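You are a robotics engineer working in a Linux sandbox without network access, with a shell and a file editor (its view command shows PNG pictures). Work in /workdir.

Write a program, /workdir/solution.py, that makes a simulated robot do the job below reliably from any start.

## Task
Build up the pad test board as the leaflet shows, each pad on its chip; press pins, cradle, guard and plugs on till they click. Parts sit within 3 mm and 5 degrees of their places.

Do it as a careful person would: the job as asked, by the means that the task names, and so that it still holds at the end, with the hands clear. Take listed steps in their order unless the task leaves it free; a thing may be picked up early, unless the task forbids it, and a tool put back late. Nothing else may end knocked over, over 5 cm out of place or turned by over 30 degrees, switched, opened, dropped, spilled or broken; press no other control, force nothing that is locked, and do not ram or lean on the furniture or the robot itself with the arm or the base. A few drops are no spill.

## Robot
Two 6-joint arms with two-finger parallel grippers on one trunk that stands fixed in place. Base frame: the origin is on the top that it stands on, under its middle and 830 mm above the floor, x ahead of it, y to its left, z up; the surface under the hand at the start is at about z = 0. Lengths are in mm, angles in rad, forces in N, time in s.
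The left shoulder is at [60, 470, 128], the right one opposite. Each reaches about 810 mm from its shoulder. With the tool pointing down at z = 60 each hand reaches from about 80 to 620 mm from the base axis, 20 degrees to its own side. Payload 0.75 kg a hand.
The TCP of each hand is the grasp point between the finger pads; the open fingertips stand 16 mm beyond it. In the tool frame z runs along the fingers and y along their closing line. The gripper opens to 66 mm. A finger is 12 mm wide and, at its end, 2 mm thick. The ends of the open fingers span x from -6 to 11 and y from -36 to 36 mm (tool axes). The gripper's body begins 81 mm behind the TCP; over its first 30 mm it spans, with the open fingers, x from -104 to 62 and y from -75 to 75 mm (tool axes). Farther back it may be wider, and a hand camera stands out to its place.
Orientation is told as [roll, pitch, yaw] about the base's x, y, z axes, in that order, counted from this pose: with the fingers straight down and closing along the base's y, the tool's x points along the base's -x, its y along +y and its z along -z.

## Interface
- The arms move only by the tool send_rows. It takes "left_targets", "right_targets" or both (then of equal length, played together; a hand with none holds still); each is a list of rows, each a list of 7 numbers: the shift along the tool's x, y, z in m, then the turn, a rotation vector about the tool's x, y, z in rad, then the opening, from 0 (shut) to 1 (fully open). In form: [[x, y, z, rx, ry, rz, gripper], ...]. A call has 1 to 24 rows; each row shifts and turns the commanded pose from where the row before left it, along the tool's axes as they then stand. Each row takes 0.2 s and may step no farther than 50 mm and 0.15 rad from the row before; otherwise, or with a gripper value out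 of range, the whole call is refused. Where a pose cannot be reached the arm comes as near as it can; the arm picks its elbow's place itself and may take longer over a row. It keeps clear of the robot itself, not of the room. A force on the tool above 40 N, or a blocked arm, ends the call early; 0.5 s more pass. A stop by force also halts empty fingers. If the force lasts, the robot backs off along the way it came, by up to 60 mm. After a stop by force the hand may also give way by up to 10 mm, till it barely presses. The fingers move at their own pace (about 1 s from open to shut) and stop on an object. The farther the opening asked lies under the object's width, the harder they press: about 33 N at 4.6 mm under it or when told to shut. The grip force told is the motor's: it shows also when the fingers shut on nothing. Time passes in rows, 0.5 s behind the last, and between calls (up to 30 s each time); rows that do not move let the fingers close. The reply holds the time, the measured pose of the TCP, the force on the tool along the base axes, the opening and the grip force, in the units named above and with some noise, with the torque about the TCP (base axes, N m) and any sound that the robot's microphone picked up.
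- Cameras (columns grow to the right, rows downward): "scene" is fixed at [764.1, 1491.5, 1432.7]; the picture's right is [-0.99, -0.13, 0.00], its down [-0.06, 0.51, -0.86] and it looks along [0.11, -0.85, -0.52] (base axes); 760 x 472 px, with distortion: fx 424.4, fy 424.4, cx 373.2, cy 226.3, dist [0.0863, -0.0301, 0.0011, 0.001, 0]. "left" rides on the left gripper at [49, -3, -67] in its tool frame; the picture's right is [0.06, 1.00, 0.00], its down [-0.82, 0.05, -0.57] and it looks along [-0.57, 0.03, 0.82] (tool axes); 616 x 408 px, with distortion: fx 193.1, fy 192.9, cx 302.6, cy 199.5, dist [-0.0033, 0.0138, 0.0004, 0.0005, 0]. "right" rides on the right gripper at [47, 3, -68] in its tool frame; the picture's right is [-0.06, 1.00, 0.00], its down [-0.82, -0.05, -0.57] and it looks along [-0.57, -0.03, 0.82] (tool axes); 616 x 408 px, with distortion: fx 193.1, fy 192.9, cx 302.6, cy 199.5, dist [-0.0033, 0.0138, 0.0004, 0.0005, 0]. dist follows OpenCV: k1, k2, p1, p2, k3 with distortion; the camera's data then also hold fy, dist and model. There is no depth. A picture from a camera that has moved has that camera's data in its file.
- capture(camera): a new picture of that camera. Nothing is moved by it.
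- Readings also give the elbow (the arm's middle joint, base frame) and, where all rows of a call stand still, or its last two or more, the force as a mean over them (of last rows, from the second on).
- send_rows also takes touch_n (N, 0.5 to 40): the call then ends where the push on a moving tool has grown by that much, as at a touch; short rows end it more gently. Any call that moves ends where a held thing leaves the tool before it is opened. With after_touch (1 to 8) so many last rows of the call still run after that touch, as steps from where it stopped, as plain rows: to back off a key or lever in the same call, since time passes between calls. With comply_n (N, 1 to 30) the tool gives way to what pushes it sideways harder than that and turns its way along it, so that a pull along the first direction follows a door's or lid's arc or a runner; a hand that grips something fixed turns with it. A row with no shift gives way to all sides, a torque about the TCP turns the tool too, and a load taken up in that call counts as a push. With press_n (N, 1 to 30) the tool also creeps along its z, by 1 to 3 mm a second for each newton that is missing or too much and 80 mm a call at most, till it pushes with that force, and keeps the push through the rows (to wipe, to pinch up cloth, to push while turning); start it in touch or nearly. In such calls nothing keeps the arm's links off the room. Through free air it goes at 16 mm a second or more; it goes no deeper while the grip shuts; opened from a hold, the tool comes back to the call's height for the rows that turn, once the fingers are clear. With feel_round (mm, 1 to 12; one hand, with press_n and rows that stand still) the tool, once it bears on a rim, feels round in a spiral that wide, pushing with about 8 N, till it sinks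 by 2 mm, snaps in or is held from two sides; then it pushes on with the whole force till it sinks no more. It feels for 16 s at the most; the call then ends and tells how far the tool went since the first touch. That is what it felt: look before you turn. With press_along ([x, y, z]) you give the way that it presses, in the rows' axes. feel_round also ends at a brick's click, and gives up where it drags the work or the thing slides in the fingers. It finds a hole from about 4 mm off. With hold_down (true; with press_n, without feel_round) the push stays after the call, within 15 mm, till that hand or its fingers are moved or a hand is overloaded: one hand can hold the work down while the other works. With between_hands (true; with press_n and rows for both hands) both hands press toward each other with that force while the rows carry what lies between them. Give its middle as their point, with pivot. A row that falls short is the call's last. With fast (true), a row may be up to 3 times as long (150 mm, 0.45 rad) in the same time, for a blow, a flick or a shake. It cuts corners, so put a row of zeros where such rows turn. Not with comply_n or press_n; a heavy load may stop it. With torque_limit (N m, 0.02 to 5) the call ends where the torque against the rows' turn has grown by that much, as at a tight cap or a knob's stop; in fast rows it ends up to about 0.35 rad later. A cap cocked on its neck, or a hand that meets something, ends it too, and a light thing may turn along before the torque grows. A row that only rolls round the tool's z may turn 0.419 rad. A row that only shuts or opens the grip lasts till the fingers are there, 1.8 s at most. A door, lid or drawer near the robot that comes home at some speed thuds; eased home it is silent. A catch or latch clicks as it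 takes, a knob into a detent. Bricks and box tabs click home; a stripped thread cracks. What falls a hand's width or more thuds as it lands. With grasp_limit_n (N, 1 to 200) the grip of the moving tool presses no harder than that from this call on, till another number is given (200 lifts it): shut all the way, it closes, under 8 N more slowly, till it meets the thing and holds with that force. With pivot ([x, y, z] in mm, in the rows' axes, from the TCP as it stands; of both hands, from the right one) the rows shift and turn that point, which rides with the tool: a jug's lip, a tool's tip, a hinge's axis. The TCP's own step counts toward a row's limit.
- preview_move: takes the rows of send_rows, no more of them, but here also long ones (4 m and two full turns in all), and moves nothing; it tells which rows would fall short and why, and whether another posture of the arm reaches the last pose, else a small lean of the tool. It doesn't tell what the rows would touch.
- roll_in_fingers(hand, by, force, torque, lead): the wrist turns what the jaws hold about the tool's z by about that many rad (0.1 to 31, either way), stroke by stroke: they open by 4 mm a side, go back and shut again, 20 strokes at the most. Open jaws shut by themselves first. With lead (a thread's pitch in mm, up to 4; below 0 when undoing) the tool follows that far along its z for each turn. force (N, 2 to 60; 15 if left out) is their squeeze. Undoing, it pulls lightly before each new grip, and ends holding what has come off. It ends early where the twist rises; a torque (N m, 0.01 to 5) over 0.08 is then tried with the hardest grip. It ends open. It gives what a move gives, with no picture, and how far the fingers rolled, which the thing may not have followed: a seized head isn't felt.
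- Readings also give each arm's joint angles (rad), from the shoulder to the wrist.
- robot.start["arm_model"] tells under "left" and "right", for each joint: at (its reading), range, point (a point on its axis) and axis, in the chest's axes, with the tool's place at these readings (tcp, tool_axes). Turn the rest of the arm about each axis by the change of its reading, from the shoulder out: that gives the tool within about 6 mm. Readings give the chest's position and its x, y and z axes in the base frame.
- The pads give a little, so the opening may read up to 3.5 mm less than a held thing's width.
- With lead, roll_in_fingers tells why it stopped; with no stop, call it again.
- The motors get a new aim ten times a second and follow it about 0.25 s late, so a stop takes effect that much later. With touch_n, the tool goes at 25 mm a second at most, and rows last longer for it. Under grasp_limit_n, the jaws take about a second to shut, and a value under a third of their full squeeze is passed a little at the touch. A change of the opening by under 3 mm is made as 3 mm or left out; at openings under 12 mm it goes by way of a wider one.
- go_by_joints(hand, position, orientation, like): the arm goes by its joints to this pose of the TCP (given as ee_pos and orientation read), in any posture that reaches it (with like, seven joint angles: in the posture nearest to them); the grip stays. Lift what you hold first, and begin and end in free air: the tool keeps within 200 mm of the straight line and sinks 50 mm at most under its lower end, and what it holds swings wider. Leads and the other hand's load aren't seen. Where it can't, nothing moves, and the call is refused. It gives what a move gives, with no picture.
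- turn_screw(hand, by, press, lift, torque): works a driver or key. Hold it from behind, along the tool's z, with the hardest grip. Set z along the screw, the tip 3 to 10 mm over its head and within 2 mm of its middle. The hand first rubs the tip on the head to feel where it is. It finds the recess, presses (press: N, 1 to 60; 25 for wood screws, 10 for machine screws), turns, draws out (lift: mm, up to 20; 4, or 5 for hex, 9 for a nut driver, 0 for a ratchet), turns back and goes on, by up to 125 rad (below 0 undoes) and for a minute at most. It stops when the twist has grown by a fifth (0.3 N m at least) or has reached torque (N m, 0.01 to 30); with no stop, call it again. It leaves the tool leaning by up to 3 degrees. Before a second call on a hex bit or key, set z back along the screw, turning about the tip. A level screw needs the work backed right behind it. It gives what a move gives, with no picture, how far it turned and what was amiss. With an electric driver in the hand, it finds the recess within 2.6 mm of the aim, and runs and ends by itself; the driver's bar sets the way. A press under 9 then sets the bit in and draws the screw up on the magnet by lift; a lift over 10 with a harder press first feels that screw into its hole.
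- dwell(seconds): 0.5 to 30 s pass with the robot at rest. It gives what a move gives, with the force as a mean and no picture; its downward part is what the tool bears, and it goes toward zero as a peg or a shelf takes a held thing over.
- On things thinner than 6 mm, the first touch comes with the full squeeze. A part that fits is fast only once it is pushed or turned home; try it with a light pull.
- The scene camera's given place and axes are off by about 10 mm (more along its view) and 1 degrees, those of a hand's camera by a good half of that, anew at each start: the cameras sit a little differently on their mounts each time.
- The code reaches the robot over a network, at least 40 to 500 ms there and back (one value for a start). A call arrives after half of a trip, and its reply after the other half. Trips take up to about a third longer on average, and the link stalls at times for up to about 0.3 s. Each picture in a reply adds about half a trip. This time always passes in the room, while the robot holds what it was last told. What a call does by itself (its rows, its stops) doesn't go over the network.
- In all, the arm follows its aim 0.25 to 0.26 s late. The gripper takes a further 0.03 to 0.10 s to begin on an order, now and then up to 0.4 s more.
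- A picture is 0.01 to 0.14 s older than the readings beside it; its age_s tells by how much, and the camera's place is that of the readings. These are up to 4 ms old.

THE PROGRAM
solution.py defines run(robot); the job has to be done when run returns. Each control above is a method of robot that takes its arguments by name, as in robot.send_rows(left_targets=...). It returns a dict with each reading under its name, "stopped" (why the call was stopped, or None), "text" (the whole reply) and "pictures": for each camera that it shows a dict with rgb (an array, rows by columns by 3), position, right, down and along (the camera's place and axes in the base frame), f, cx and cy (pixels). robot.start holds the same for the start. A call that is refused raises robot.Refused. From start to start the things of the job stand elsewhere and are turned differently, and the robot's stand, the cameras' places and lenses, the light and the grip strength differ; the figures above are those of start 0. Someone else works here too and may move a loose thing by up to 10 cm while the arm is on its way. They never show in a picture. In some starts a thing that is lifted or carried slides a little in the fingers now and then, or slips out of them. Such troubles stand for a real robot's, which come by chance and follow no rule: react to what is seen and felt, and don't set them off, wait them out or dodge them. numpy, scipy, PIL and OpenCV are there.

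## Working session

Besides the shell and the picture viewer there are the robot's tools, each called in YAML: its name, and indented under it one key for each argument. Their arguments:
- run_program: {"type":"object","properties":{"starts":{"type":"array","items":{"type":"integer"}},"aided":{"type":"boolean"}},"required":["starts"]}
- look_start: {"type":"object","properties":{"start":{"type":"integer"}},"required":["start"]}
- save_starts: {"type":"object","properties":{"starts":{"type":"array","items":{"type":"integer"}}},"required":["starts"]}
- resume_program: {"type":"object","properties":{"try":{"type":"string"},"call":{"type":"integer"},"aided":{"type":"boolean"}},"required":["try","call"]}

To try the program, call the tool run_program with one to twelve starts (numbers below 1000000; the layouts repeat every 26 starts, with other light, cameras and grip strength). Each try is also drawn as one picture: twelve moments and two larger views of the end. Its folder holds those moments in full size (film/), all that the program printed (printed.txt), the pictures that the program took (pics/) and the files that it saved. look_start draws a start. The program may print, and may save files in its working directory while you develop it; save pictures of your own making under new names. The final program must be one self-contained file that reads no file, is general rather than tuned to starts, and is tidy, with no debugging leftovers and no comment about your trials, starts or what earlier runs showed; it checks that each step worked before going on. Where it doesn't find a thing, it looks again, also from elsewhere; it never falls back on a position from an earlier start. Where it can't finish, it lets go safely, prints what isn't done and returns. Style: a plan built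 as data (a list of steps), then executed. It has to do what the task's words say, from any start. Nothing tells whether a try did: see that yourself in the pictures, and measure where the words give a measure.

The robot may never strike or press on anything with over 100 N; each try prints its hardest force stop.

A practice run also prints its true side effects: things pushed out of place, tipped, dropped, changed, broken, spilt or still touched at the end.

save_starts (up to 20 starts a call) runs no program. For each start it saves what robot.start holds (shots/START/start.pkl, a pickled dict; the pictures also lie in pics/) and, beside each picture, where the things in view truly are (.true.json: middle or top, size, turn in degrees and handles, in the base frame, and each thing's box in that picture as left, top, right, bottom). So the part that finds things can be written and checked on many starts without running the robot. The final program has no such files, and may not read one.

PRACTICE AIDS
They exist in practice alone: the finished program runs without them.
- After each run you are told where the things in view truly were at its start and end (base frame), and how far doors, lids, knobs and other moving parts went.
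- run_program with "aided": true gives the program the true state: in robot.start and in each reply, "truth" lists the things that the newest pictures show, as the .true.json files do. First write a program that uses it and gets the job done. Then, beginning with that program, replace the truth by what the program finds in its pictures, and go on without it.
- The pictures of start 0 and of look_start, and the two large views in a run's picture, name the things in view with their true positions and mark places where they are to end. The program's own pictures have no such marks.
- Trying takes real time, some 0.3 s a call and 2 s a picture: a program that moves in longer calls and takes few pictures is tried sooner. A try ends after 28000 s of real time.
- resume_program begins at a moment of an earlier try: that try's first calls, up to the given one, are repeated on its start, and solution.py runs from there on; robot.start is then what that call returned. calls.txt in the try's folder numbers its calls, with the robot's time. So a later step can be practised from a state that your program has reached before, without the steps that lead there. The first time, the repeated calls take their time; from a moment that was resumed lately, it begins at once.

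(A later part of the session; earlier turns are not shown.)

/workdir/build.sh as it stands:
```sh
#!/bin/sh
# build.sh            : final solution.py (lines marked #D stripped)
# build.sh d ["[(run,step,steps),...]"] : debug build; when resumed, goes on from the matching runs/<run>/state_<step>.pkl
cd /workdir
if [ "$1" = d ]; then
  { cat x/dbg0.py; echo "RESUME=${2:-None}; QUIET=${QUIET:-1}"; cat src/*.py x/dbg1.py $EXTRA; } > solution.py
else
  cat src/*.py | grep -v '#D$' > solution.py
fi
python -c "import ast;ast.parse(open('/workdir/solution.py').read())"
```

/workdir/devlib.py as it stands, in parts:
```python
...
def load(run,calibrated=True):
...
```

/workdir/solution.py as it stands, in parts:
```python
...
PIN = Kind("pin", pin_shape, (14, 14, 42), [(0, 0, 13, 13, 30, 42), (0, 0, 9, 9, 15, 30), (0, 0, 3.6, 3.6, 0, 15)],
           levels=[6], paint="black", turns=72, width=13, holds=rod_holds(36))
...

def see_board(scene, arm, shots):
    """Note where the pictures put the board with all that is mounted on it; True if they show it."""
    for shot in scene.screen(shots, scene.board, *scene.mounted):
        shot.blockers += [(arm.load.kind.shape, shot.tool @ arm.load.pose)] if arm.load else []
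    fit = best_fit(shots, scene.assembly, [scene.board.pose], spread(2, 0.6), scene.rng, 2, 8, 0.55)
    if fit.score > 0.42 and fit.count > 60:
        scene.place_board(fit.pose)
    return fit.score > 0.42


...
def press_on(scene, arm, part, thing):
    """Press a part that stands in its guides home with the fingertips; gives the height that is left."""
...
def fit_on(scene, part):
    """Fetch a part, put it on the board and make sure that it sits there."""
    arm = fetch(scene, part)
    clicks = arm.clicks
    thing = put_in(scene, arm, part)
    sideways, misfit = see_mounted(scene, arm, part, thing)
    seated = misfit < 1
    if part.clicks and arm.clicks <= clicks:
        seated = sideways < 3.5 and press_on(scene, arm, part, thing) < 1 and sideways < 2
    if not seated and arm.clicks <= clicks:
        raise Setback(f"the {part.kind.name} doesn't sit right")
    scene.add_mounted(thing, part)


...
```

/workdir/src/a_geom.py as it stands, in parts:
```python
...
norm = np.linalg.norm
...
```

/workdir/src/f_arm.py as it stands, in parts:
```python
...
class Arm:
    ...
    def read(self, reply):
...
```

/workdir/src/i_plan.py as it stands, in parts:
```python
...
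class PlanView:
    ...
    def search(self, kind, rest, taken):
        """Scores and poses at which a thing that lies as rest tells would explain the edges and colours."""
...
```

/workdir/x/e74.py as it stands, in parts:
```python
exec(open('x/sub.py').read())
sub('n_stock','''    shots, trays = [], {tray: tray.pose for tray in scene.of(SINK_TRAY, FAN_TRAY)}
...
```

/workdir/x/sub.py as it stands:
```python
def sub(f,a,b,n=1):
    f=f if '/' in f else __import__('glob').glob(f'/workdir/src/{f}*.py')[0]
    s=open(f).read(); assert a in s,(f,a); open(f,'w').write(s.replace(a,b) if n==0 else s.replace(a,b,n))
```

run_program:
  starts: [2866,2876,2852,2802]

```text
start 2866: the program ran to its end; ended at 3057 s after 1626 calls; force stops 0; side effects: none; picture: runs/074_start2866/film.png
truly, at the start (base frame, mm): pad test board middle [424.0, -102.0, 22.0], turned 132.0 degrees; gap pad middle [628.0, -243.0, 19.0], turned 140.0 degrees; gap pad middle [579.0, -202.0, 18.0], turned 140.0 degrees; gap pad middle [678.0, -285.0, 20.0], turned 140.0 degrees; heat sink middle [579.0, -302.0, 23.0], turned 140.0 degrees; cooling fan middle [194.0, -91.0, 16.0], turned 110.0 degrees; cooling fan middle [101.0, 150.0, 16.0], turned -140.0 degrees; push pin middle [691.0, -345.0, 14.0], turned 103.0 degrees; push pin middle [478.0, -375.0, 7.0], turned -110.0 degrees; push pin middle [497.0, -392.0, 6.0], turned 12.0 degrees; fan cradle middle [228.0, 49.0, 20.0], turned 155.0 degrees; fan guard middle [209.0, 198.0, 16.0], turned 79.0 degrees; sensor plug middle [259.0, 148.0, 14.0], turned -120.0 degrees; sensor plug middle [310.0, -46.0, 6.0], turned -88.0 degrees; sensor plug middle [301.0, 134.0, 9.0], turned -7.0 degrees; test board leaflet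 middle [208.0, -300.0, 133.0], turned 133.0 degrees
truly, at the end (base frame, mm): pad test board middle [403.0, -144.0, 22.0], turned 134.0 degrees; heat sink middle [394.0, -152.0, 47.0], turned 134.0 degrees; cooling fan middle [409.0, -168.0, 75.0], turned 44.0 degrees; cooling fan middle [379.0, -137.0, 75.0], turned 44.0 degrees; push pin middle [362.0, -92.0, 44.0], turned -71.0 degrees; push pin middle [336.0, -117.0, 43.0], turned 134.0 degrees; push pin middle [427.0, -212.0, 43.0], turned -63.0 degrees; push pin middle [453.0, -187.0, 44.0], turned 104.0 degrees; fan cradle middle [394.0, -152.0, 61.0], turned -46.0 degrees; fan guard middle [394.0, -152.0, 80.0], turned -46.0 degrees; sensor plug middle [459.0, -146.0, 38.0], turned 114.0 degrees; sensor plug middle [431.0, -117.0, 38.0], turned 88.0 degrees; sensor plug middle [403.0, -88.0, 38.0], turned 111.0 degrees; test board leaflet middle [205.0, -307.0, 133.0], turned 132.0 degrees; heat sink board middle [587.0, -293.0, 13.0], turned 140.0 degrees
truly, parts that move: sixth island drawer slides from 0 (shut) to 360 (open) mm: 0 at the start, 0 to 0 on the way, 0 at the end; seventh island drawer slides from 0 (shut) to 360 (open) mm: 0 at the start, 0 to 0 on the way, 0 at the end
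lay the blue pad on its chip: the board isn't where it was
The board is built up.

start 2876: the program ran to its end; ended at 2442 s after 1476 calls; force stops 0; side effects: none; picture: runs/074_start2876/film.png
truly, at the start (base frame, mm): pad test board middle [339.0, -42.0, 22.0], turned 135.0 degrees; gap pad middle [548.0, -186.0, 19.0], turned 152.0 degrees; gap pad middle [491.0, -155.0, 18.0], turned 152.0 degrees; gap pad middle [605.0, -216.0, 20.0], turned 152.0 degrees; heat sink middle [512.0, -253.0, 23.0], turned 152.0 degrees; cooling fan middle [121.0, 93.0, 18.0], turned -99.0 degrees; cooling fan middle [161.0, 2.0, 18.0], turned -58.0 degrees; push pin middle [633.0, -259.0, 14.0], turned -9.0 degrees; push pin middle [543.0, -356.0, 32.0], turned -30.0 degrees; push pin middle [390.0, -270.0, 14.0], turned 156.0 degrees; push pin middle [463.0, -109.0, 14.0], turned -110.0 degrees; fan cradle middle [234.0, 155.0, 20.0], turned -133.0 degrees; fan guard middle [131.0, 261.0, 16.0], turned -156.0 degrees; sensor plug middle [289.0, 61.0, 6.0], turned -52.0 degrees; test board leaflet middle [166.0, -273.0, 133.0], turned 133.0 degrees; heat sink board middle [517.0, -243.0, 13.0], turned 152.0 degrees
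truly, at the end (base frame, mm): pad test board middle [339.0, -42.0, 22.0], turned 135.0 degrees; heat sink middle [331.0, -51.0, 47.0], turned -45.0 degrees; cooling fan middle [315.0, -35.0, 75.0], turned -44.0 degrees; cooling fan middle [346.0, -65.0, 75.0], turned -135.0 degrees; push pin middle [272.0, -17.0, 44.0], turned -160.0 degrees; push pin middle [390.0, -85.0, 43.0], turned 3.0 degrees; push pin middle [365.0, -110.0, 44.0], turned 124.0 degrees; push pin middle [297.0, 9.0, 45.0], turned -136.0 degrees; fan cradle middle [331.0, -51.0, 61.0], turned -45.0 degrees; fan guard middle [331.0, -51.0, 80.0], turned 136.0 degrees; sensor plug middle [395.0, -43.0, 38.0], turned 140.0 degrees; sensor plug middle [367.0, -15.0, 38.0], turned 65.0 degrees; sensor plug middle [339.0, 13.0, 38.0], turned -56.0 degrees; test board leaflet middle [175.0, -279.0, 133.0], turned 133.0 degrees; heat sink board middle [516.0, -242.0, 13.0], turned 152.0 degrees
truly, parts that move: seventh island drawer slides from 0 (shut) to 360 (open) mm: 0 at the start, 0 to 0 on the way, 0 at the end; sixth island drawer slides from 0 (shut) to 360 (open) mm: 0 at the start, 0 to 0 on the way, 0 at the end
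press the fourth pin in: the fingers catch on something beside the pin
press the orange plug in: the orange plug isn't where it was
The board is built up.

start 2852: the program ran to its end; ended at 2247 s after 1438 calls; force stops 0; side effects: none; picture: runs/074_start2852/film.png
truly, at the start (base frame, mm): pad test board middle [327.0, 76.0, 22.0], turned 136.0 degrees; gap pad middle [240.0, -119.0, 19.0], turned 48.0 degrees; gap pad middle [284.0, -71.0, 18.0], turned 48.0 degrees; gap pad middle [196.0, -168.0, 20.0], turned 48.0 degrees; heat sink middle [183.0, -68.0, 23.0], turned 48.0 degrees; cooling fan middle [511.0, 227.0, 18.0], turned -40.0 degrees; cooling fan middle [538.0, 316.0, 18.0], turned -178.0 degrees; push pin middle [224.0, 54.0, 11.0], turned 97.0 degrees; push pin middle [255.0, -174.0, 12.0], turned -19.0 degrees; fan cradle middle [567.0, 153.0, 20.0], turned -144.0 degrees; fan guard middle [665.0, 324.0, 16.0], turned 58.0 degrees; sensor plug middle [567.0, 387.0, 14.0], turned -171.0 degrees; sensor plug middle [534.0, 415.0, 14.0], turned 18.0 degrees; test board leaflet middle [231.0, 341.0, 133.0], turned 43.0 degrees; fan board middle [544.0, 276.0, 13.0], turned 44.0 degrees; heat sink board middle [192.0, -76.0, 13.0], turned 48.0 degrees
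truly, at the end (base frame, mm): pad test board middle [327.0, 76.0, 22.0], turned 136.0 degrees; heat sink middle [319.0, 67.0, 47.0], turned -44.0 degrees; cooling fan middle [334.0, 52.0, 75.0], turned -44.0 degrees; cooling fan middle [303.0, 83.0, 75.0], turned 136.0 degrees; push pin middle [353.0, 9.0, 44.0], turned -43.0 degrees; push pin middle [378.0, 35.0, 43.0], turned 43.0 degrees; push pin middle [284.0, 127.0, 43.0], turned 177.0 degrees; push pin middle [272.0, 102.0, 43.0], turned 97.0 degrees; fan cradle middle [319.0, 68.0, 61.0], turned -44.0 degrees; fan guard middle [319.0, 68.0, 80.0], turned -44.0 degrees; sensor plug middle [382.0, 76.0, 38.0], turned -178.0 degrees; sensor plug middle [354.0, 104.0, 38.0], turned 54.0 degrees; sensor plug middle [325.0, 132.0, 38.0], turned 0.0 degrees; test board leaflet middle [233.0, 342.0, 133.0], turned 43.0 degrees; table sign middle [622.0, 651.0, 55.0], turned -41.0 degrees; fan board middle [545.0, 276.0, 13.0], turned 44.0 degrees
truly, parts that move: seventh island drawer slides from 0 (shut) to 360 (open) mm: 0 at the start, 0 to 0 on the way, 0 at the end; sixth island drawer slides from 0 (shut) to 360 (open) mm: 0 at the start, 0 to 0 on the way, 0 at the end
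lay the pink pad on its chip: the pink pad doesn't sit right
The board is built up.

start 2802: the program ran to its end; ended at 2845 s after 1598 calls; force stops 0; side effects: none; picture: runs/074_start2802/film.png
truly, at the start (base frame, mm): pad test board middle [431.0, 111.0, 22.0], turned 130.0 degrees; gap pad middle [295.0, -133.0, 19.0], turned 55.0 degrees; gap pad middle [332.0, -80.0, 18.0], turned 55.0 degrees; gap pad middle [258.0, -186.0, 20.0], turned 55.0 degrees; heat sink middle [232.0, -89.0, 23.0], turned 55.0 degrees; cooling fan middle [787.0, 299.0, 18.0], turned -26.0 degrees; cooling fan middle [642.0, 334.0, 18.0], turned 45.0 degrees; push pin middle [310.0, -12.0, 14.0], turned 37.0 degrees; push pin middle [312.0, -190.0, 12.0], turned 6.0 degrees; push pin middle [292.0, -215.0, 13.0], turned -34.0 degrees; fan cradle middle [698.0, 244.0, 20.0], turned 123.0 degrees; fan guard middle [689.0, 387.0, 16.0], turned -34.0 degrees; sensor plug middle [437.0, 222.0, 7.0], turned -165.0 degrees; sensor plug middle [647.0, 102.0, 6.0], turned -94.0 degrees; sensor plug middle [503.0, 178.0, 6.0], turned -162.0 degrees; test board leaflet middle [269.0, 325.0, 133.0], turned 46.0 degrees
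truly, at the end (base frame, mm): pad test board middle [431.0, 110.0, 22.0], turned 131.0 degrees; heat sink middle [422.0, 101.0, 47.0], turned 131.0 degrees; cooling fan middle [436.0, 85.0, 75.0], turned 42.0 degrees; fan cradle middle [422.0, 101.0, 61.0], turned -49.0 degrees; fan guard middle [422.0, 101.0, 80.0], turned -48.0 degrees; test board leaflet middle [269.0, 327.0, 133.0], turned 45.0 degrees
truly, parts that move: seventh island drawer slides from 0 (shut) to 360 (open) mm: 0 at the start, 0 to 0 on the way, 0 at the end; sixth island drawer slides from 0 (shut) to 360 (open) mm: 0 at the start, 0 to 0 on the way, 0 at the end
press the third pin in: the pin is held awkwardly
press the cradle on: the board isn't where it was
press the white plug in: the white plug isn't where it was
The board is built up.
```

```bash
cd /workdir; cat fin2.py; python fin2.py 074_start2852:327,76 074_start2802:431,110 074_start2866:403,-144 074_start2876:339,-42; ls runs/074_start2852/film
```

```text
# last close hand pictures of the finished board, for clean runs: fin2.py run:x,y ...
import sys,glob,json,os,numpy as np,cv2
rows=[]
for a in sys.argv[1:]:
    run,xy=a.split(':'); p=np.array([*map(float,xy.split(',')),45.])
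    F=sorted(glob.glob(f'runs/{run}/pics/*.json'),key=lambda f:int(os.path.basename(f).split('_')[0]))
    T=[]
    for f in F[::-1]:
        if 'true' in f or 'scene' in f: continue
        c=json.load(open(f)); c=c.get('camera',c) if isinstance(c.get('camera'),dict) else c
        d=p-np.array(c['position']); z=d@np.array(c['along'])
        if z<=0 or np.linalg.norm(d)>230: continue
        u,v=c['cx']+c['f']*d@np.array(c['right'])/z,c['cy']+c['f']*d@np.array(c['down'])/z
        if not(60<u<556 and 0<v<300): continue
        im=cv2.imread(glob.glob(f[:-5]+'.png')[0]); h=int(115*c['f']/np.linalg.norm(d))
        T.append(cv2.resize(cv2.getRectSubPix(im,(2*h,2*h),(float(u),float(v))),(320,320))[::-1,::-1])
        if len(T)==2: break
    o=np.ascontiguousarray(np.hstack(T)); cv2.putText(o,run,(5,15),0,.5,(0,255,255)); rows.append(o)
rows+=[0*rows[0]]*(len(rows)%2)
cv2.imwrite('v/fin.png',np.vstack([np.hstack(rows[k:k+2]) for k in range(0,len(rows),2)]))
00_0s.png
01_53s.png
02_116s.png
03_199s.png
04_341s.png
05_525s.png
06_780s.png
07_1016s.png
08_1252s.png
09_1542s.png
10_1901s.png
11_2247s.png
```

View /workdir/runs/074_start2852/film.png

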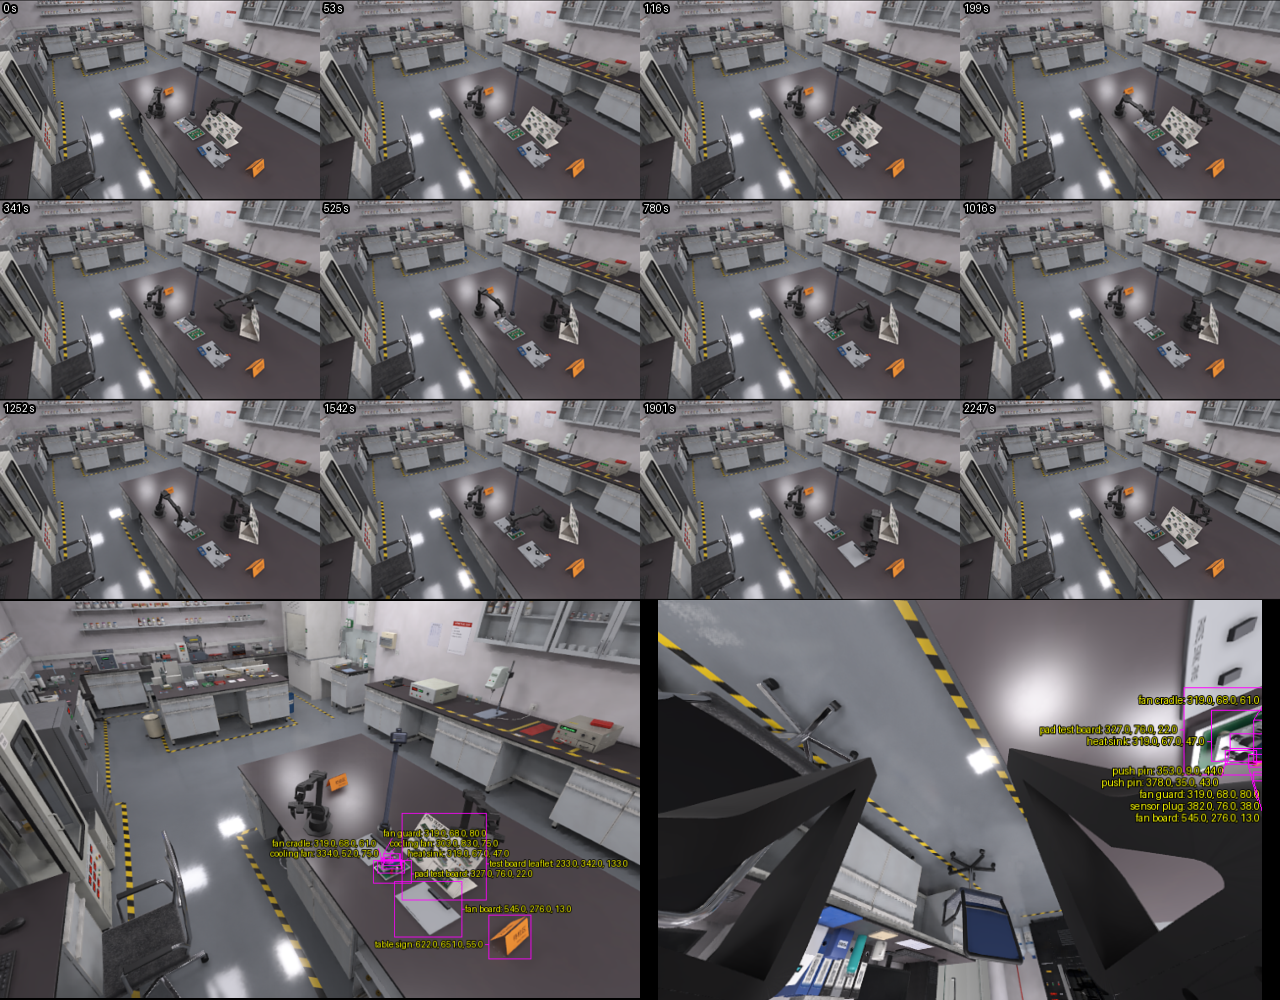

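View /workdir/v/fin.png

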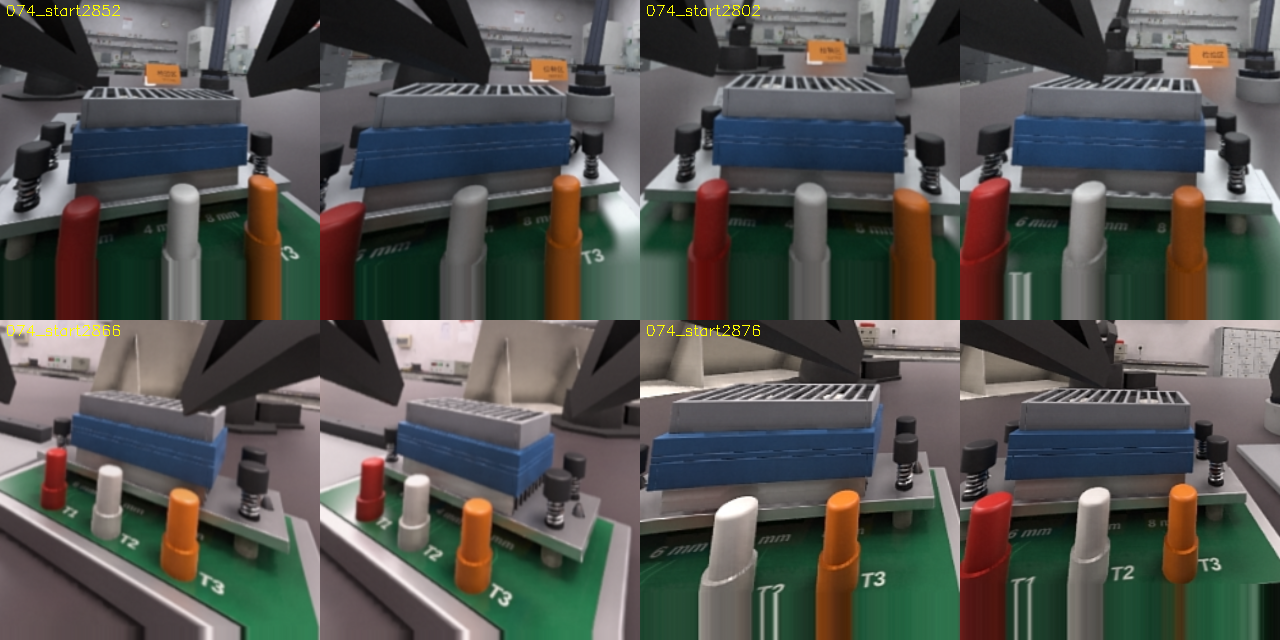

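```bash
cd /workdir; cat > fin3.py <<'E'
# close pictures of one place over a run: fin3.py run x,y,z
import sys,glob,json,os,numpy as np,cv2
run=sys.argv[1]; p=np.array([*map(float,sys.argv[2].split(','))]); first=int(sys.argv[3])
F=sorted(glob.glob(f'runs/{run}/pics/*.json'),key=lambda f:int(os.path.basename(f).split('_')[0])); T=[]
for f in F:
    if 'true' in f or 'scene' in f: continue
    n=int(os.path.basename(f).split('_')[0])
    if n<first: continue
    c=json.load(open(f)); c=c.get('camera',c) if isinstance(c.get('camera'),dict) else c
    d=p-np.array(c['position']); z=d@np.array(c['along'])
    if z<=0 or np.linalg.norm(d)>175: continue
    u,v=c['cx']+c['f']*d@np.array(c['right'])/z,c['cy']+c['f']*d@np.array(c['down'])/z
    if not(30<u<586 and 0<v<330): continue
    im=cv2.imread(f[:-5]+'.png'); h=int(60*c['f']/np.linalg.norm(d))
    o=np.ascontiguousarray(cv2.resize(cv2.getRectSubPix(im,(2*h,2*h),(float(u),float(v))),(260,260))[::-1,::-1]); cv2.putText(o,str(n),(5,15),0,.5,(0,255,255)); T.append(o)
print(len(T)); T=T[:30]; T+=[0*T[0]]*(-len(T)%6)
cv2.imwrite('v/a.png',np.vstack([np.hstack(T[k:k+6]) for k in range(0,len(T),6)]))
E
python fin3.py 074_start2852 265,105,43 600
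```

```text
16
```

View /workdir/v/a.png

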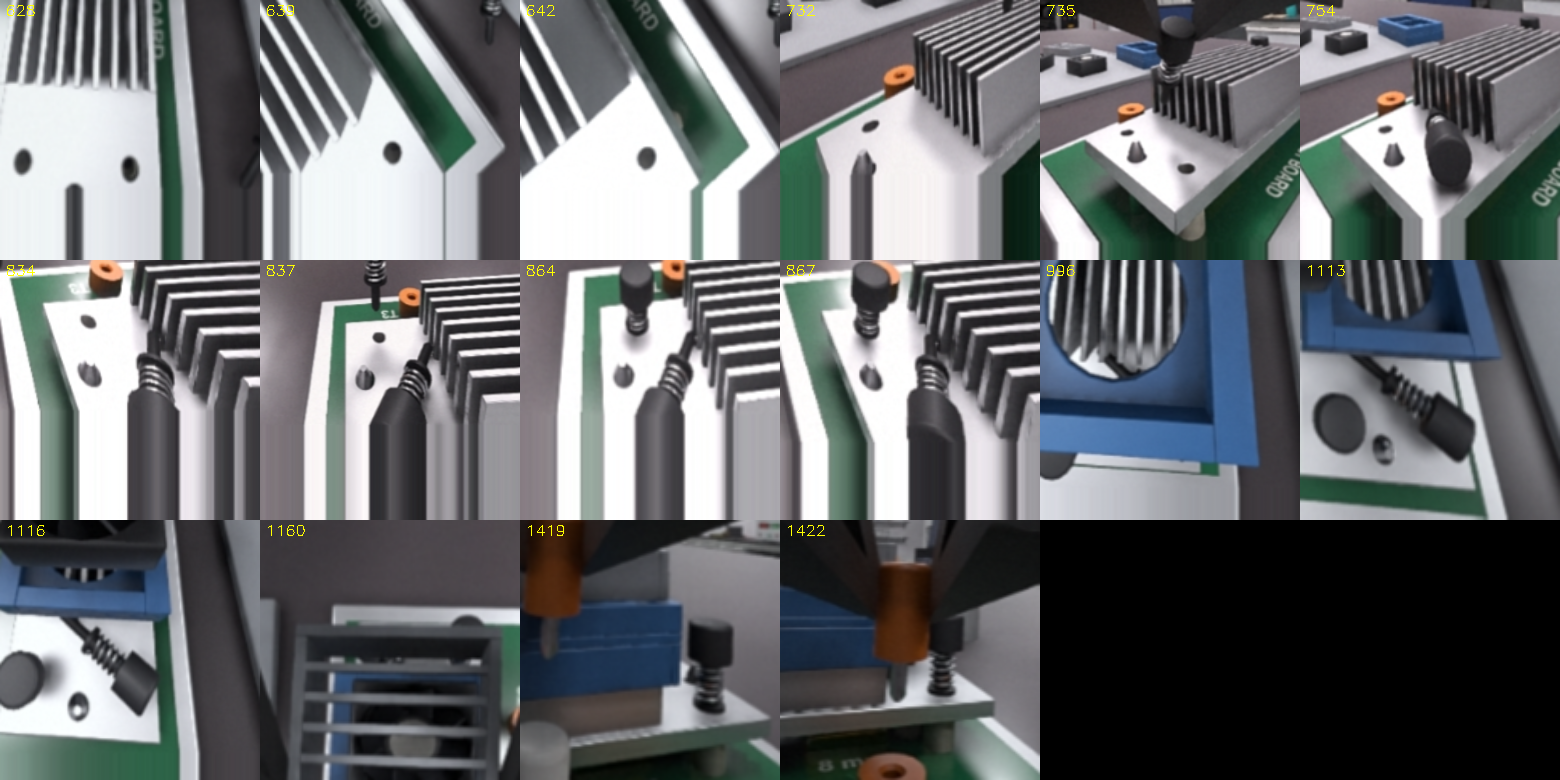

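```bash
cd /workdir; awk '$1>=733 && $1<=775' runs/074_start2852/calls.txt | awk '{printf "%s:%s:%s ",$1,$2,substr($4,1,4)}'; echo; echo; cat runs/06[3-8]*/printed.txt | grep -i "heard" | sed 's/.*heard//I' | sed 's/[-0-9.]\+//g' | cut -c1-70 | sort | uniq -c | sort -rn | head -12
python - <<'E'
import glob,re,numpy as np
low=[];n=0;P=[]
for f in sorted(glob.glob('runs/06[1-8]*/printed.txt')):
    L=open(f).read().split('\n'); kind=None; clicked=False
    for i,l in enumerate(L):
        m=re.search(r' move (.*) (Move|Push) ',l)
        if m: kind=m[1]; clicked=False; after=False
        m=re.search(r' pushed (\S+) (\S+)',l)
        if m:
            clicked|=m[2]!='0'
            P.append((kind,after,m[2],float(m[1])))
        m=re.search(r' mounted (\S+) (\S+) (\S+) \[(.*)\]',l)
        if m:
            after=True
            if kind in('pin','cradle','guard') or 'plug' in kind:
                e=np.array(m[4].split(),float); mis=max(np.hypot(*e[:2])/2.2,np.abs(e/[2.5,2.5,2.5,5,5,3.5]).max()); n+=1
                if float(m[1])*float(m[2])<.3 or mis>=1: low.append((f[5:18],kind,clicked,m[1],m[2],round(mis,2)))
print(n,len(low)); [print(x) for x in low[:30]]
for k in sorted({p[0] for p in P}):
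    v=[p[3] for p in P if p[0]==k and p[2]!='0']; print(k,len(v),np.percentile(v,[0,5,50,95,100]).round(1), 'noclick',[(p[1],p[3]) for p in P if p[0]==k and p[2]=='0'][:12])
E
```

```text
733:1231.3:send 734:1232.3:dwel 735:1232.4:capt 736:1233.5:send 737:1234.6:dwel 738:1234.7:capt 739:1237.2:send 740:1238.6:send 741:1239.6:send 742:1240.7:send 743:1241.7:send 744:1242.7:send 745:1243.8:send 746:1244.8:send 747:1246.5:send 748:1251.9:send 749:1254.3:send 750:1255.3:send 751:1256.3:send 752:1257.3:send 753:1258.3:send 754:1259.5:send 755:1260.5:send 756:1262.3:send 757:1267.7:send 758:1269.3:send 759:1272.4:send 760:1277.2:send 761:1278.2:send 762:1279.3:dwel 763:1279.4:capt 764:1280.5:send 765:1281.5:dwel 766:1281.6:capt 767:1284.5:send 768:1286.2:send 769:1287.2:send 770:1288.2:send 771:1289.2:send 772:1290.2:send 773:1291.2:send 774:1292.8:send 775:1298.2:send 

    211 : snap
      2 : pop
      1 : snap, snap
262 60
('061_start2602', 'red plug', True, '0.63', '0.38', np.float64(0.72))
('061_start2602', 'orange plug', True, '0.65', '0.38', np.float64(0.23))
('061_start2612', 'orange plug', True, '0.64', '0.38', np.float64(0.63))
('061_start2613', 'pin', False, '0.61', '0.85', np.float64(1.66))
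('061_start2613', 'red plug', True, '0.62', '0.39', np.float64(0.36))
('061_start2613', 'orange plug', True, '0.63', '0.38', np.float64(0.64))
('061_start2635', 'red plug', True, '0.62', '0.45', np.float64(0.73))
('061_start2635', 'orange plug', True, '0.62', '0.38', np.float64(1.04))
('061_start2748', 'red plug', True, '0.53', '0.38', np.float64(0.39))
('061_start2748', 'orange plug', True, '0.62', '0.38', np.float64(0.62))
('063_start2614', 'red plug', True, '0.62', '0.38', np.float64(0.26))
('063_start2614', 'orange plug', True, '0.65', '0.38', np.float64(0.73))
('063_start2615', 'guard', True, '0.52', '1.00', np.float64(1.78))
('063_start2615', 'red plug', True, '0.59', '0.38', np.float64(0.64))
('063_start2615', 'orange plug', True, '0.60', '0.38', np.float64(0.65))
('063_start2617', 'pin', True, '0.73', '0.85', np.float64(1.18))
('063_start2617', 'red plug', True, '0.63', '0.38', np.float64(0.8))
('063_start2617', 'orange plug', True, '0.61', '0.38', np.float64(0.34))
('063_start2619', 'red plug', True, '0.59', '0.39', np.float64(0.9))
('063_start2619', 'orange plug', True, '0.60', '0.38', np.float64(0.77))
('063_start2620', 'red plug', True, '0.62', '0.38', np.float64(0.6))
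('063_start2620', 'orange plug', True, '0.61', '0.38', np.float64(0.32))
('063_start2623', 'red plug', True, '0.60', '0.38', np.float64(0.68))
('063_start2623', 'white plug', True, '0.61', '1.00', np.float64(1.25))
('063_start2623', 'orange plug', False, '0.63', '0.37', np.float64(0.19))
('063_start2625', 'red plug', True, '0.61', '0.38', np.float64(0.32))
('063_start2625', 'orange plug', True, '0.63', '0.38', np.float64(0.7))
('063_start2663', 'pin', True, '0.58', '0.85', np.float64(1.03))
('063_start2663', 'red plug', True, '0.60', '0.38', np.float64(0.49))
('066_start2639', 'guard', True, '0.56', '1.00', np.float64(2.03))
Traceback (most recent call last):
  File "<stdin>", line 19, in <module>
TypeError: '<' not supported between instances of 'str' and 'NoneType'
```

```bash
cd /workdir; ls runs/074_start2852/pics | grep png | sed 's/.png//' | sort -n | awk -F_ '$1>=690 && $1<=800' | tr '\n' ' '; echo; awk '$1>=766 && $1<=835 {printf "%s:%.1f:%s ",$1,$2-t,substr($4,1,1)} {t=$2}' runs/074_start2852/calls.txt; echo
cat > x/e75.py <<'E'
exec(open('x/sub.py').read())
sub('o_mount','''    """Fetch a part, put it on the board and make sure that it sits there."""''','''    """Fetch a part, put it on the board and make sure by sight, sound or touch that it sits there."""''')
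sub('o_mount','''        seated = sideways < 3.5 and press_on(scene, arm, part, thing) < 1 and sideways < 2
    if not seated and arm.clicks <= clicks:
''','''        seated = sideways < 3.5 and UNMET < press_on(scene, arm, part, thing) < 1 and sideways < 2
        seated = seated or arm.clicks > clicks
    elif part.clicks and not seated:
        seated = part.kind is not PIN or press_on(scene, arm, part, thing) > UNMET
    if not seated:
''')
sub('o_mount','''

def see_board(''','''# Fingertips that get this far below the top of a seated part have met nothing.
UNMET = -5


def see_board(''')
E
python x/e75.py; ./build.sh; grep -n -B4 -A3 "^UNMET" solution.py
python - <<'E'
import glob,re,numpy as np
P=[]
for f in sorted(glob.glob('runs/0[56]*/printed.txt')):
    kind='?'; after=False
    for l in open(f):
        m=re.search(r' move (.*) (Move|Push) ',l)
        if m: kind=m[1]; after=False
        m=re.search(r' pushed (\S+) (\S+)',l)
        if m: P.append((kind,after,m[2],float(m[1])))
        if ' mounted ' in l: after=True
for k in sorted({p[0] for p in P}):
    v=[p[3] for p in P if p[0]==k and p[2]!='0'] or [0]; print(k,len(v),np.percentile(v,[0,5,50,95,100]).round(1),'tips',[(p[2],p[3]) for p in P if p[0]==k and p[1]][:16])
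E
```

```text
703_left 706_left 713_right 716_right 732_right 735_right 754_right 757_right 789_right 792_right 
766:0.1:c 767:2.9:s 768:1.7:s 769:1.0:s 770:1.0:s 771:1.0:s 772:1.0:s 773:1.0:s 774:1.6:s 775:5.4:s 776:1.6:s 777:1.1:s 778:1.1:d 779:0.0:c 780:2.2:s 781:1.1:d 782:0.1:c 783:1.2:s 784:1.1:s 785:1.0:s 786:1.0:s 787:1.0:s 788:1.0:s 789:1.0:s 790:1.0:s 791:1.0:s 792:1.0:s 793:1.0:s 794:1.0:s 795:1.0:s 796:1.0:s 797:1.2:s 798:1.0:s 799:1.0:s 800:1.0:s 801:1.0:s 802:1.2:s 803:1.3:s 804:1.8:s 805:1.0:s 806:1.5:s 807:1.1:d 808:0.1:c 809:1.3:s 810:1.0:d 811:0.1:c 812:5.7:s 813:4.8:s 814:7.5:s 815:4.6:s 816:1.0:s 817:1.1:d 818:0.1:c 819:1.2:s 820:1.1:d 821:0.1:c 822:3.5:s 823:2.0:s 824:1.0:s 825:1.0:s 826:1.0:s 827:1.0:s 828:1.0:s 829:1.0:s 830:1.0:s 831:1.0:s 832:1.0:s 833:1.0:s 834:1.0:s 835:1.0:s 
2518-# Where to try a part when it doesn't go in, in mm along and across the camera's view from where its place seems to be.
2519-TRIALS = sorted(((1.4 * along + 0.7 * (across % 2), 1.2 * across) for along in range(-4, 5) for across in range(-2, 3)),
2520-                key=lambda offset: np.hypot(offset[0] / 1.6, offset[1]))[:17]
2521-# Fingertips that get this far below the top of a seated part have met nothing.
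2522:UNMET = -5
2523-
2524-
2525-def see_board(scene, arm, shots):
? 1 [0.3 0.3 0.3 0.3 0.3] tips []
cradle 44 [-3.4 -1.6 -0.6  0.7  1.9] tips []
guard 41 [-2.8 -0.9 -0.1  0.8  0.9] tips []
orange plug 38 [-2.6 -1.4 -0.1  0.8  1.2] tips []
pin 171 [-2.4 -1.3 -0.2  1.4  2.3] tips [('1', 0.43), ('1', 0.7)]
red plug 39 [-2.8 -2.1 -0.4  0.7  0.9] tips []
white plug 37 [-2.8 -1.9 -0.5  0.6  2. ] tips []
```

save_starts:
  starts: [2778,2783,2786,2793]

```text
start 2778: the simulator could not run this start; take another
start 2783: the simulator could not run this start; take another
shots/2786: start.pkl, pics/000_scene.true.json, pics/000_right.true.json, pics/000_left.true.json
shots/2793: start.pkl, pics/000_scene.true.json, pics/000_right.true.json, pics/000_left.true.json
```

```bash
cd /workdir; cp solution.py old/solution_075.py; cp -r src old/src_075; grep -A17 "^def fit_on" solution.py; python -c "import solution"
```

```text
def fit_on(scene, part):
    """Fetch a part, put it on the board and make sure by sight, sound or touch that it sits there."""
    arm = fetch(scene, part)
    clicks = arm.clicks
    thing = put_in(scene, arm, part)
    sideways, misfit = see_mounted(scene, arm, part, thing)
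    seated = misfit < 1
    if part.clicks and arm.clicks <= clicks:
        seated = sideways < 3.5 and UNMET < press_on(scene, arm, part, thing) < 1 and sideways < 2
        seated = seated or arm.clicks > clicks
    elif part.clicks and not seated:
        seated = part.kind is not PIN or press_on(scene, arm, part, thing) > UNMET
    if not seated:
        raise Setback(f"the {part.kind.name} doesn't sit right")
    scene.add_mounted(thing, part)


def mount(scene, part):
```

run_program:
  starts: [2782,2787,2803,2786,2793]

```text
start 2782: the program ran to its end; ended at 3414 s after 2069 calls; force stops 1, the hardest at 40 N; side effects: none; picture: runs/076_start2782/film.png
truly, at the start (base frame, mm): pad test board middle [446.0, -15.0, 22.0], turned 18.0 degrees; gap pad middle [619.0, -188.0, 19.0], turned 135.0 degrees; gap pad middle [573.0, -142.0, 18.0], turned 135.0 degrees; gap pad middle [665.0, -233.0, 20.0], turned 135.0 degrees; heat sink middle [564.0, -242.0, 23.0], turned 135.0 degrees; cooling fan middle [269.0, 30.0, 18.0], turned 14.0 degrees; cooling fan middle [45.0, 150.0, 18.0], turned 79.0 degrees; push pin middle [427.0, -240.0, 14.0], turned -119.0 degrees; fan cradle middle [276.0, 121.0, 20.0], turned 139.0 degrees; fan guard middle [165.0, 245.0, 16.0], turned 159.0 degrees; sensor plug middle [346.0, 126.0, 14.0], turned -121.0 degrees; fan board middle [190.0, 122.0, 13.0], turned 139.0 degrees
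truly, at the end (base frame, mm): pad test board middle [436.0, -12.0, 22.0], turned 2.0 degrees; heat sink middle [436.0, 0.0, 47.0], turned -178.0 degrees; cooling fan middle [366.0, -162.0, 25.0], turned 34.0 degrees; cooling fan middle [330.0, -186.0, 25.0], turned 124.0 degrees; push pin middle [370.0, -20.0, 45.0], turned 85.0 degrees; push pin middle [369.0, 16.0, 44.0], turned -155.0 degrees; push pin middle [502.0, -15.0, 44.0], turned 151.0 degrees; push pin middle [501.0, 21.0, 44.0], turned -138.0 degrees; fan cradle middle [348.0, -173.0, 12.0], turned 34.0 degrees; fan guard middle [348.0, -173.0, 31.0], turned 33.0 degrees; test board leaflet middle [199.0, -275.0, 133.0], turned 146.0 degrees
truly, parts that move: seventh island drawer slides from 0 (shut) to 360 (open) mm: 0 at the start, 0 to 0 on the way, 0 at the end; sixth island drawer slides from 0 (shut) to 360 (open) mm: 0 at the start, 0 to 0 on the way, 0 at the end
set the heat sink on the pads: the heat sink isn't between the fingers
lay the first fan in: the board isn't where it was
press the guard on: the guard doesn't sit right
press the guard on: the guard isn't between the fingers
press the guard on: no guard is to be seen
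press the guard on: the fingers catch on something beside the guard
press the guard on: the board isn't where it was
press the guard on: the fingers catch on something beside the guard
press the guard on: the fingers catch on something beside the guard
press the guard on: the fingers catch on something beside the guard
press the guard on: the board isn't where it was
press the guard on: the fingers catch on something beside the guard
press the guard on: the fingers catch on something beside the guard
press the guard on: the fingers catch on something beside the guard
not done: press the guard on; press the red plug in; press the white plug in; press the orange plug in; make sure that nothing has come loose

start 2787: the program ran to its end; ended at 2939 s after 1714 calls; force stops 0; side effects: none; picture: runs/076_start2787/film.png
truly, at the start (base frame, mm): pad test board middle [417.0, -17.0, 22.0], turned 59.0 degrees; gap pad middle [226.0, -191.0, 19.0], turned 48.0 degrees; gap pad middle [270.0, -142.0, 18.0], turned 48.0 degrees; gap pad middle [183.0, -239.0, 20.0], turned 48.0 degrees; heat sink middle [169.0, -139.0, 23.0], turned 48.0 degrees; cooling fan middle [576.0, 269.0, 18.0], turned 126.0 degrees; cooling fan middle [496.0, 153.0, 18.0], turned -147.0 degrees; push pin middle [212.0, -21.0, 12.0], turned 22.0 degrees; fan cradle middle [590.0, 118.0, 20.0], turned 134.0 degrees; fan guard middle [732.0, 234.0, 12.0], turned 80.0 degrees; sensor plug middle [432.0, 172.0, 14.0], turned -148.0 degrees; sensor plug middle [588.0, 351.0, 14.0], turned -85.0 degrees; sensor plug middle [643.0, 261.0, 14.0], turned -154.0 degrees; test board leaflet middle [217.0, 274.0, 133.0], turned 42.0 degrees; heat sink board middle [178.0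, -147.0, 13.0], turned 48.0 degrees; fan board middle [560.0, 232.0, 13.0], turned 46.0 degrees
truly, at the end (base frame, mm): pad test board middle [416.0, -18.0, 22.0], turned 59.0 degrees; heat sink middle [406.0, -11.0, 47.0], turned 59.0 degrees; cooling fan middle [418.0, 8.0, 75.0], turned 59.0 degrees; cooling fan middle [395.0, -30.0, 75.0], turned -121.0 degrees; push pin middle [388.0, -77.0, 43.0], turned -26.0 degrees; push pin middle [357.0, -59.0, 43.0], turned -115.0 degrees; push pin middle [455.0, 36.0, 44.0], turned -42.0 degrees; fan cradle middle [406.0, -11.0, 61.0], turned 59.0 degrees; fan guard middle [406.0, -11.0, 80.0], turned 59.0 degrees; sensor plug middle [429.0, -72.0, 38.0], turned -43.0 degrees; sensor plug middle [450.0, -38.0, 38.0], turned -52.0 degrees; test board leaflet middle [212.0, 283.0, 133.0], turned 42.0 degrees; table sign middle [622.0, 580.0, 55.0], turned -41.0 degrees; fan board middle [561.0, 232.0, 13.0], turned 46.0 degrees
truly, parts that move: seventh island drawer slides from 0 (shut) to 360 (open) mm: 0 at the start, 0 to 0 on the way, 0 at the end; sixth island drawer slides from 0 (shut) to 360 (open) mm: 0 at the start, 0 to 0 on the way, 0 at the end
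The board is built up.

start 2803: the program ran to its end; ended at 3521 s after 1828 calls; force stops 1, the hardest at 40 N; side effects: none; picture: runs/076_start2803/film.png
truly, at the start (base frame, mm): pad test board middle [382.0, 14.0, 22.0], turned 45.0 degrees; gap pad middle [244.0, -214.0, 19.0], turned 48.0 degrees; gap pad middle [287.0, -166.0, 18.0], turned 48.0 degrees; gap pad middle [200.0, -262.0, 20.0], turned 48.0 degrees; heat sink middle [187.0, -162.0, 23.0], turned 48.0 degrees; cooling fan middle [566.0, 182.0, 18.0], turned -29.0 degrees; cooling fan middle [564.0, 350.0, 18.0], turned -148.0 degrees; push pin middle [322.0, -150.0, 14.0], turned 138.0 degrees; fan cradle middle [565.0, 58.0, 19.0], turned 114.0 degrees; fan guard middle [705.0, 264.0, 14.0], turned 4.0 degrees; sensor plug middle [426.0, 134.0, 6.0], turned -29.0 degrees; sensor plug middle [629.0, 206.0, 14.0], turned 8.0 degrees; sensor plug middle [437.0, 221.0, 14.0], turned 31.0 degrees; test board leaflet middle [265.0, 260.0, 133.0], turned 46.0 degrees; heat sink board middle [196.0, -170.0, 13.0], turned 48.0 degrees; fan board middle [555.0, 216.0, 13.0], turned 45.0 degrees
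truly, at the end (base frame, mm): pad test board middle [382.0, 14.0, 22.0], turned 45.0 degrees; heat sink middle [373.0, 23.0, 47.0], turned 45.0 degrees; cooling fan middle [358.0, 7.0, 75.0], turned -45.0 degrees; cooling fan middle [390.0, 38.0, 75.0], turned 45.0 degrees; push pin middle [314.0, -11.0, 44.0], turned -39.0 degrees; push pin middle [339.0, -37.0, 45.0], turned 26.0 degrees; push pin middle [433.0, 56.0, 43.0], turned 99.0 degrees; fan cradle middle [373.0, 23.0, 61.0], turned 45.0 degrees; fan guard middle [373.0, 23.0, 80.0], turned -135.0 degrees; sensor plug middle [381.0, -42.0, 38.0], turned -24.0 degrees; sensor plug middle [409.0, -14.0, 38.0], turned -12.0 degrees; sensor plug middle [438.0, 15.0, 38.0], turned -60.0 degrees; test board leaflet middle [264.0, 266.0, 133.0], turned 45.0 degrees; table sign middle [622.0, 580.0, 55.0], turned -41.0 degrees
truly, parts that move: seventh island drawer slides from 0 (shut) to 360 (open) mm: 0 at the start, 0 to 0 on the way, 0 at the end; sixth island drawer slides from 0 (shut) to 360 (open) mm: 0 at the start, 0 to 0 on the way, 0 at the end
press the third pin in: the pin isn't where it was
press the third pin in: the fingers catch on something beside the pin
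The board is built up.

start 2786: the program ran to its end; ended at 2956 s after 1641 calls; force stops 0; side effects: none; picture: runs/076_start2786/film.png
truly, at the start (base frame, mm): pad test board middle [486.0, 101.0, 22.0], turned -62.0 degrees; gap pad middle [320.0, -132.0, 19.0], turned 44.0 degrees; gap pad middle [367.0, -87.0, 18.0], turned 44.0 degrees; gap pad middle [273.0, -177.0, 20.0], turned 44.0 degrees; heat sink middle [267.0, -77.0, 23.0], turned 44.0 degrees; cooling fan middle [582.0, 274.0, 18.0], turned 45.0 degrees; cooling fan middle [642.0, 334.0, 18.0], turned 45.0 degrees; push pin middle [354.0, -154.0, 14.0], turned -60.0 degrees; push pin middle [186.0, -229.0, 6.0], turned -167.0 degrees; push pin middle [217.0, 91.0, 6.0], turned -3.0 degrees; fan cradle middle [685.0, 206.0, 20.0], turned 83.0 degrees; fan guard middle [754.0, 348.0, 15.0], turned -176.0 degrees; sensor plug middle [647.0, 396.0, 14.0], turned -31.0 degrees; sensor plug middle [680.0, 427.0, 7.0], turned 136.0 degrees; sensor plug middle [507.0, 292.0, 14.0], turned -136.0 degrees; heat sink board middle [275.0, -85.0, 13.0], turned 44.0 degrees
truly, at the end (base frame, mm): pad test board middle [485.0, 101.0, 22.0], turned -62.0 degrees; heat sink middle [495.0, 106.0, 47.0], turned 118.0 degrees; cooling fan middle [485.0, 125.0, 75.0], turned 28.0 degrees; cooling fan middle [505.0, 87.0, 75.0], turned 28.0 degrees; push pin middle [542.0, 57.0, 44.0], turned -102.0 degrees; push pin middle [510.0, 40.0, 43.0], turned -98.0 degrees; push pin middle [449.0, 157.0, 43.0], turned 157.0 degrees; fan cradle middle [495.0, 106.0, 61.0], turned 118.0 degrees; fan guard middle [495.0, 106.0, 80.0], turned 118.0 degrees; sensor plug middle [432.0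, 118.0, 38.0], turned -124.0 degrees; sensor plug middle [450.0, 83.0, 38.0], turned 166.0 degrees; sensor plug middle [469.0, 48.0, 38.0], turned -133.0 degrees; test board leaflet middle [242.0, 269.0, 133.0], turned 34.0 degrees
truly, parts that move: seventh island drawer slides from 0 (shut) to 360 (open) mm: 0 at the start, 0 to 0 on the way, 0 at the end; sixth island drawer slides from 0 (shut) to 360 (open) mm: 0 at the start, 0 to 0 on the way, 0 at the end
press the orange plug in: the fingers catch on something beside the orange plug
press the orange plug in: the orange plug isn't where it was
The board is built up.

start 2793: the program ran to its end; ended at 3587 s after 1885 calls; force stops 0; side effects: none; picture: runs/076_start2793/film.png
truly, at the start (base frame, mm): pad test board middle [357.0, 33.0, 22.0], turned 140.0 degrees; gap pad middle [219.0, -230.0, 19.0], turned 12.0 degrees; gap pad middle [283.0, -216.0, 18.0], turned 12.0 degrees; heat sink middle [204.0, -154.0, 23.0], turned 12.0 degrees; cooling fan middle [443.0, 154.0, 18.0], turned -165.0 degrees; cooling fan middle [581.0, 340.0, 18.0], turned -69.0 degrees; push pin middle [248.0, -85.0, 14.0], turned 136.0 degrees; push pin middle [213.0, -75.0, 32.0], turned 12.0 degrees; push pin middle [174.0, -108.0, 14.0], turned 141.0 degrees; fan cradle middle [579.0, 73.0, 19.0], turned -98.0 degrees; fan guard middle [720.0, 211.0, 12.0], turned 53.0 degrees; sensor plug middle [492.0, 131.0, 14.0], turned 93.0 degrees; sensor plug middle [389.0, 245.0, 6.0], turned 121.0 degrees; sensor plug middle [635.0, 269.0, 14.0], turned 16.0 degrees; test board leaflet middle [191.0, 257.0, 133.0], turned 38.0 degrees; heat sink board middle [206.0, -166.0, 13.0], turned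 12.0 degrees
truly, at the end (base frame, mm): pad test board middle [357.0, 33.0, 22.0], turned 140.0 degrees; heat sink middle [349.0, 24.0, 47.0], turned -39.0 degrees; cooling fan middle [366.0, 9.0, 75.0], turned -129.0 degrees; cooling fan middle [332.0, 38.0, 75.0], turned -129.0 degrees; push pin middle [389.0, -32.0, 43.0], turned -167.0 degrees; push pin middle [412.0, -4.0, 45.0], turned 23.0 degrees; fan cradle middle [349.0, 24.0, 61.0], turned 141.0 degrees; fan guard middle [349.0, 24.0, 80.0], turned 141.0 degrees; sensor plug middle [413.0, 38.0, 38.0], turned 37.0 degrees; sensor plug middle [351.0, 89.0, 38.0], turned 29.0 degrees; test board leaflet middle [191.0, 256.0, 133.0], turned 38.0 degrees; table sign middle [622.0, 580.0, 55.0], turned -41.0 degrees
truly, parts that move: seventh island drawer slides from 0 (shut) to 360 (open) mm: 0 at the start, 0 to 0 on the way, 0 at the end; sixth island drawer slides from 0 (shut) to 360 (open) mm: 0 at the start, 0 to 0 on the way, 0 at the end
press the third pin in: the fingers catch on something beside the pin
press the third pin in: the fingers catch on something beside the pin
press the third pin in: the pin isn't where it was
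press the third pin in: the pin doesn't show clearly
press the third pin in: the pin can't be grasped
press the fourth pin in: the fingers catch on something beside the pin
press the fourth pin in: the pin can't be grasped
press the fourth pin in: the fingers catch on something beside the pin
press the fourth pin in: the pin can't be grasped
press the fourth pin in: the fingers catch on something beside the pin
press the fourth pin in: the fingers catch on something beside the pin
press the fourth pin in: the pin can't be grasped
The board is built up.
```

```bash
cd /workdir; cmp solution.py runs/076_start2782/solution.py && echo same; python fin2.py 076_start2787:416,-18 076_start2803:382,14 076_start2786:485,101 076_start2793:357,33
cat > fin4.py <<'E'
# last close picture of each pin hole
import sys,glob,json,os,numpy as np,cv2
rows=[]
for a in sys.argv[1:]:
    run,s=a.split(':'); x,y,t=map(float,s.split(',')); t=np.radians(t); T=[]
    F=[f for f in sorted(glob.glob(f'runs/{run}/pics/*.json'),key=lambda f:int(os.path.basename(f).split('_')[0])) if 'true' not in f and 'scene' not in f]
    C=[(f,json.load(open(f))) for f in F]; C=[(f,c['camera'] if isinstance(c.get('camera'),dict) else c) for f,c in C]
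    for i in (-1,1):
        e=np.array([np.cos(t),np.sin(t),0])*i; p=np.array([x,y,48.])+66*e; n=0
        for f,c in C[::-1]:
            d=p-np.array(c['position']); z=d@np.array(c['along']); r=np.linalg.norm(d)
            if z<=0 or r>260 or (d@e>0.25*r): continue
            u,v=c['cx']+c['f']*d@np.array(c['right'])/z,c['cy']+c['f']*d@np.array(c['down'])/z
            if not(30<u<586 and 20<v<300): continue
            h=int(70*c['f']/r); o=np.ascontiguousarray(cv2.resize(cv2.getRectSubPix(cv2.imread(f[:-5]+'.png'),(2*h,2*h),(float(u),float(v))),(240,240))[::-1,::-1])
            cv2.putText(o,run[-4:]+' '+os.path.basename(f)[:4],(5,15),0,.5,(0,255,255)); T.append(o); n+=1
            if n==3: break
        T+=[np.zeros((240,240,3),np.uint8)]*(3-n)
    rows.append(np.hstack(T))
cv2.imwrite('v/a.png',np.vstack(rows))
E
python fin4.py 076_start2787:406,-11,59 076_start2803:373,23,45 076_start2786:495,106,118 076_start2793:349,24,141 074_start2802:422,101,131
```

```text
same
```

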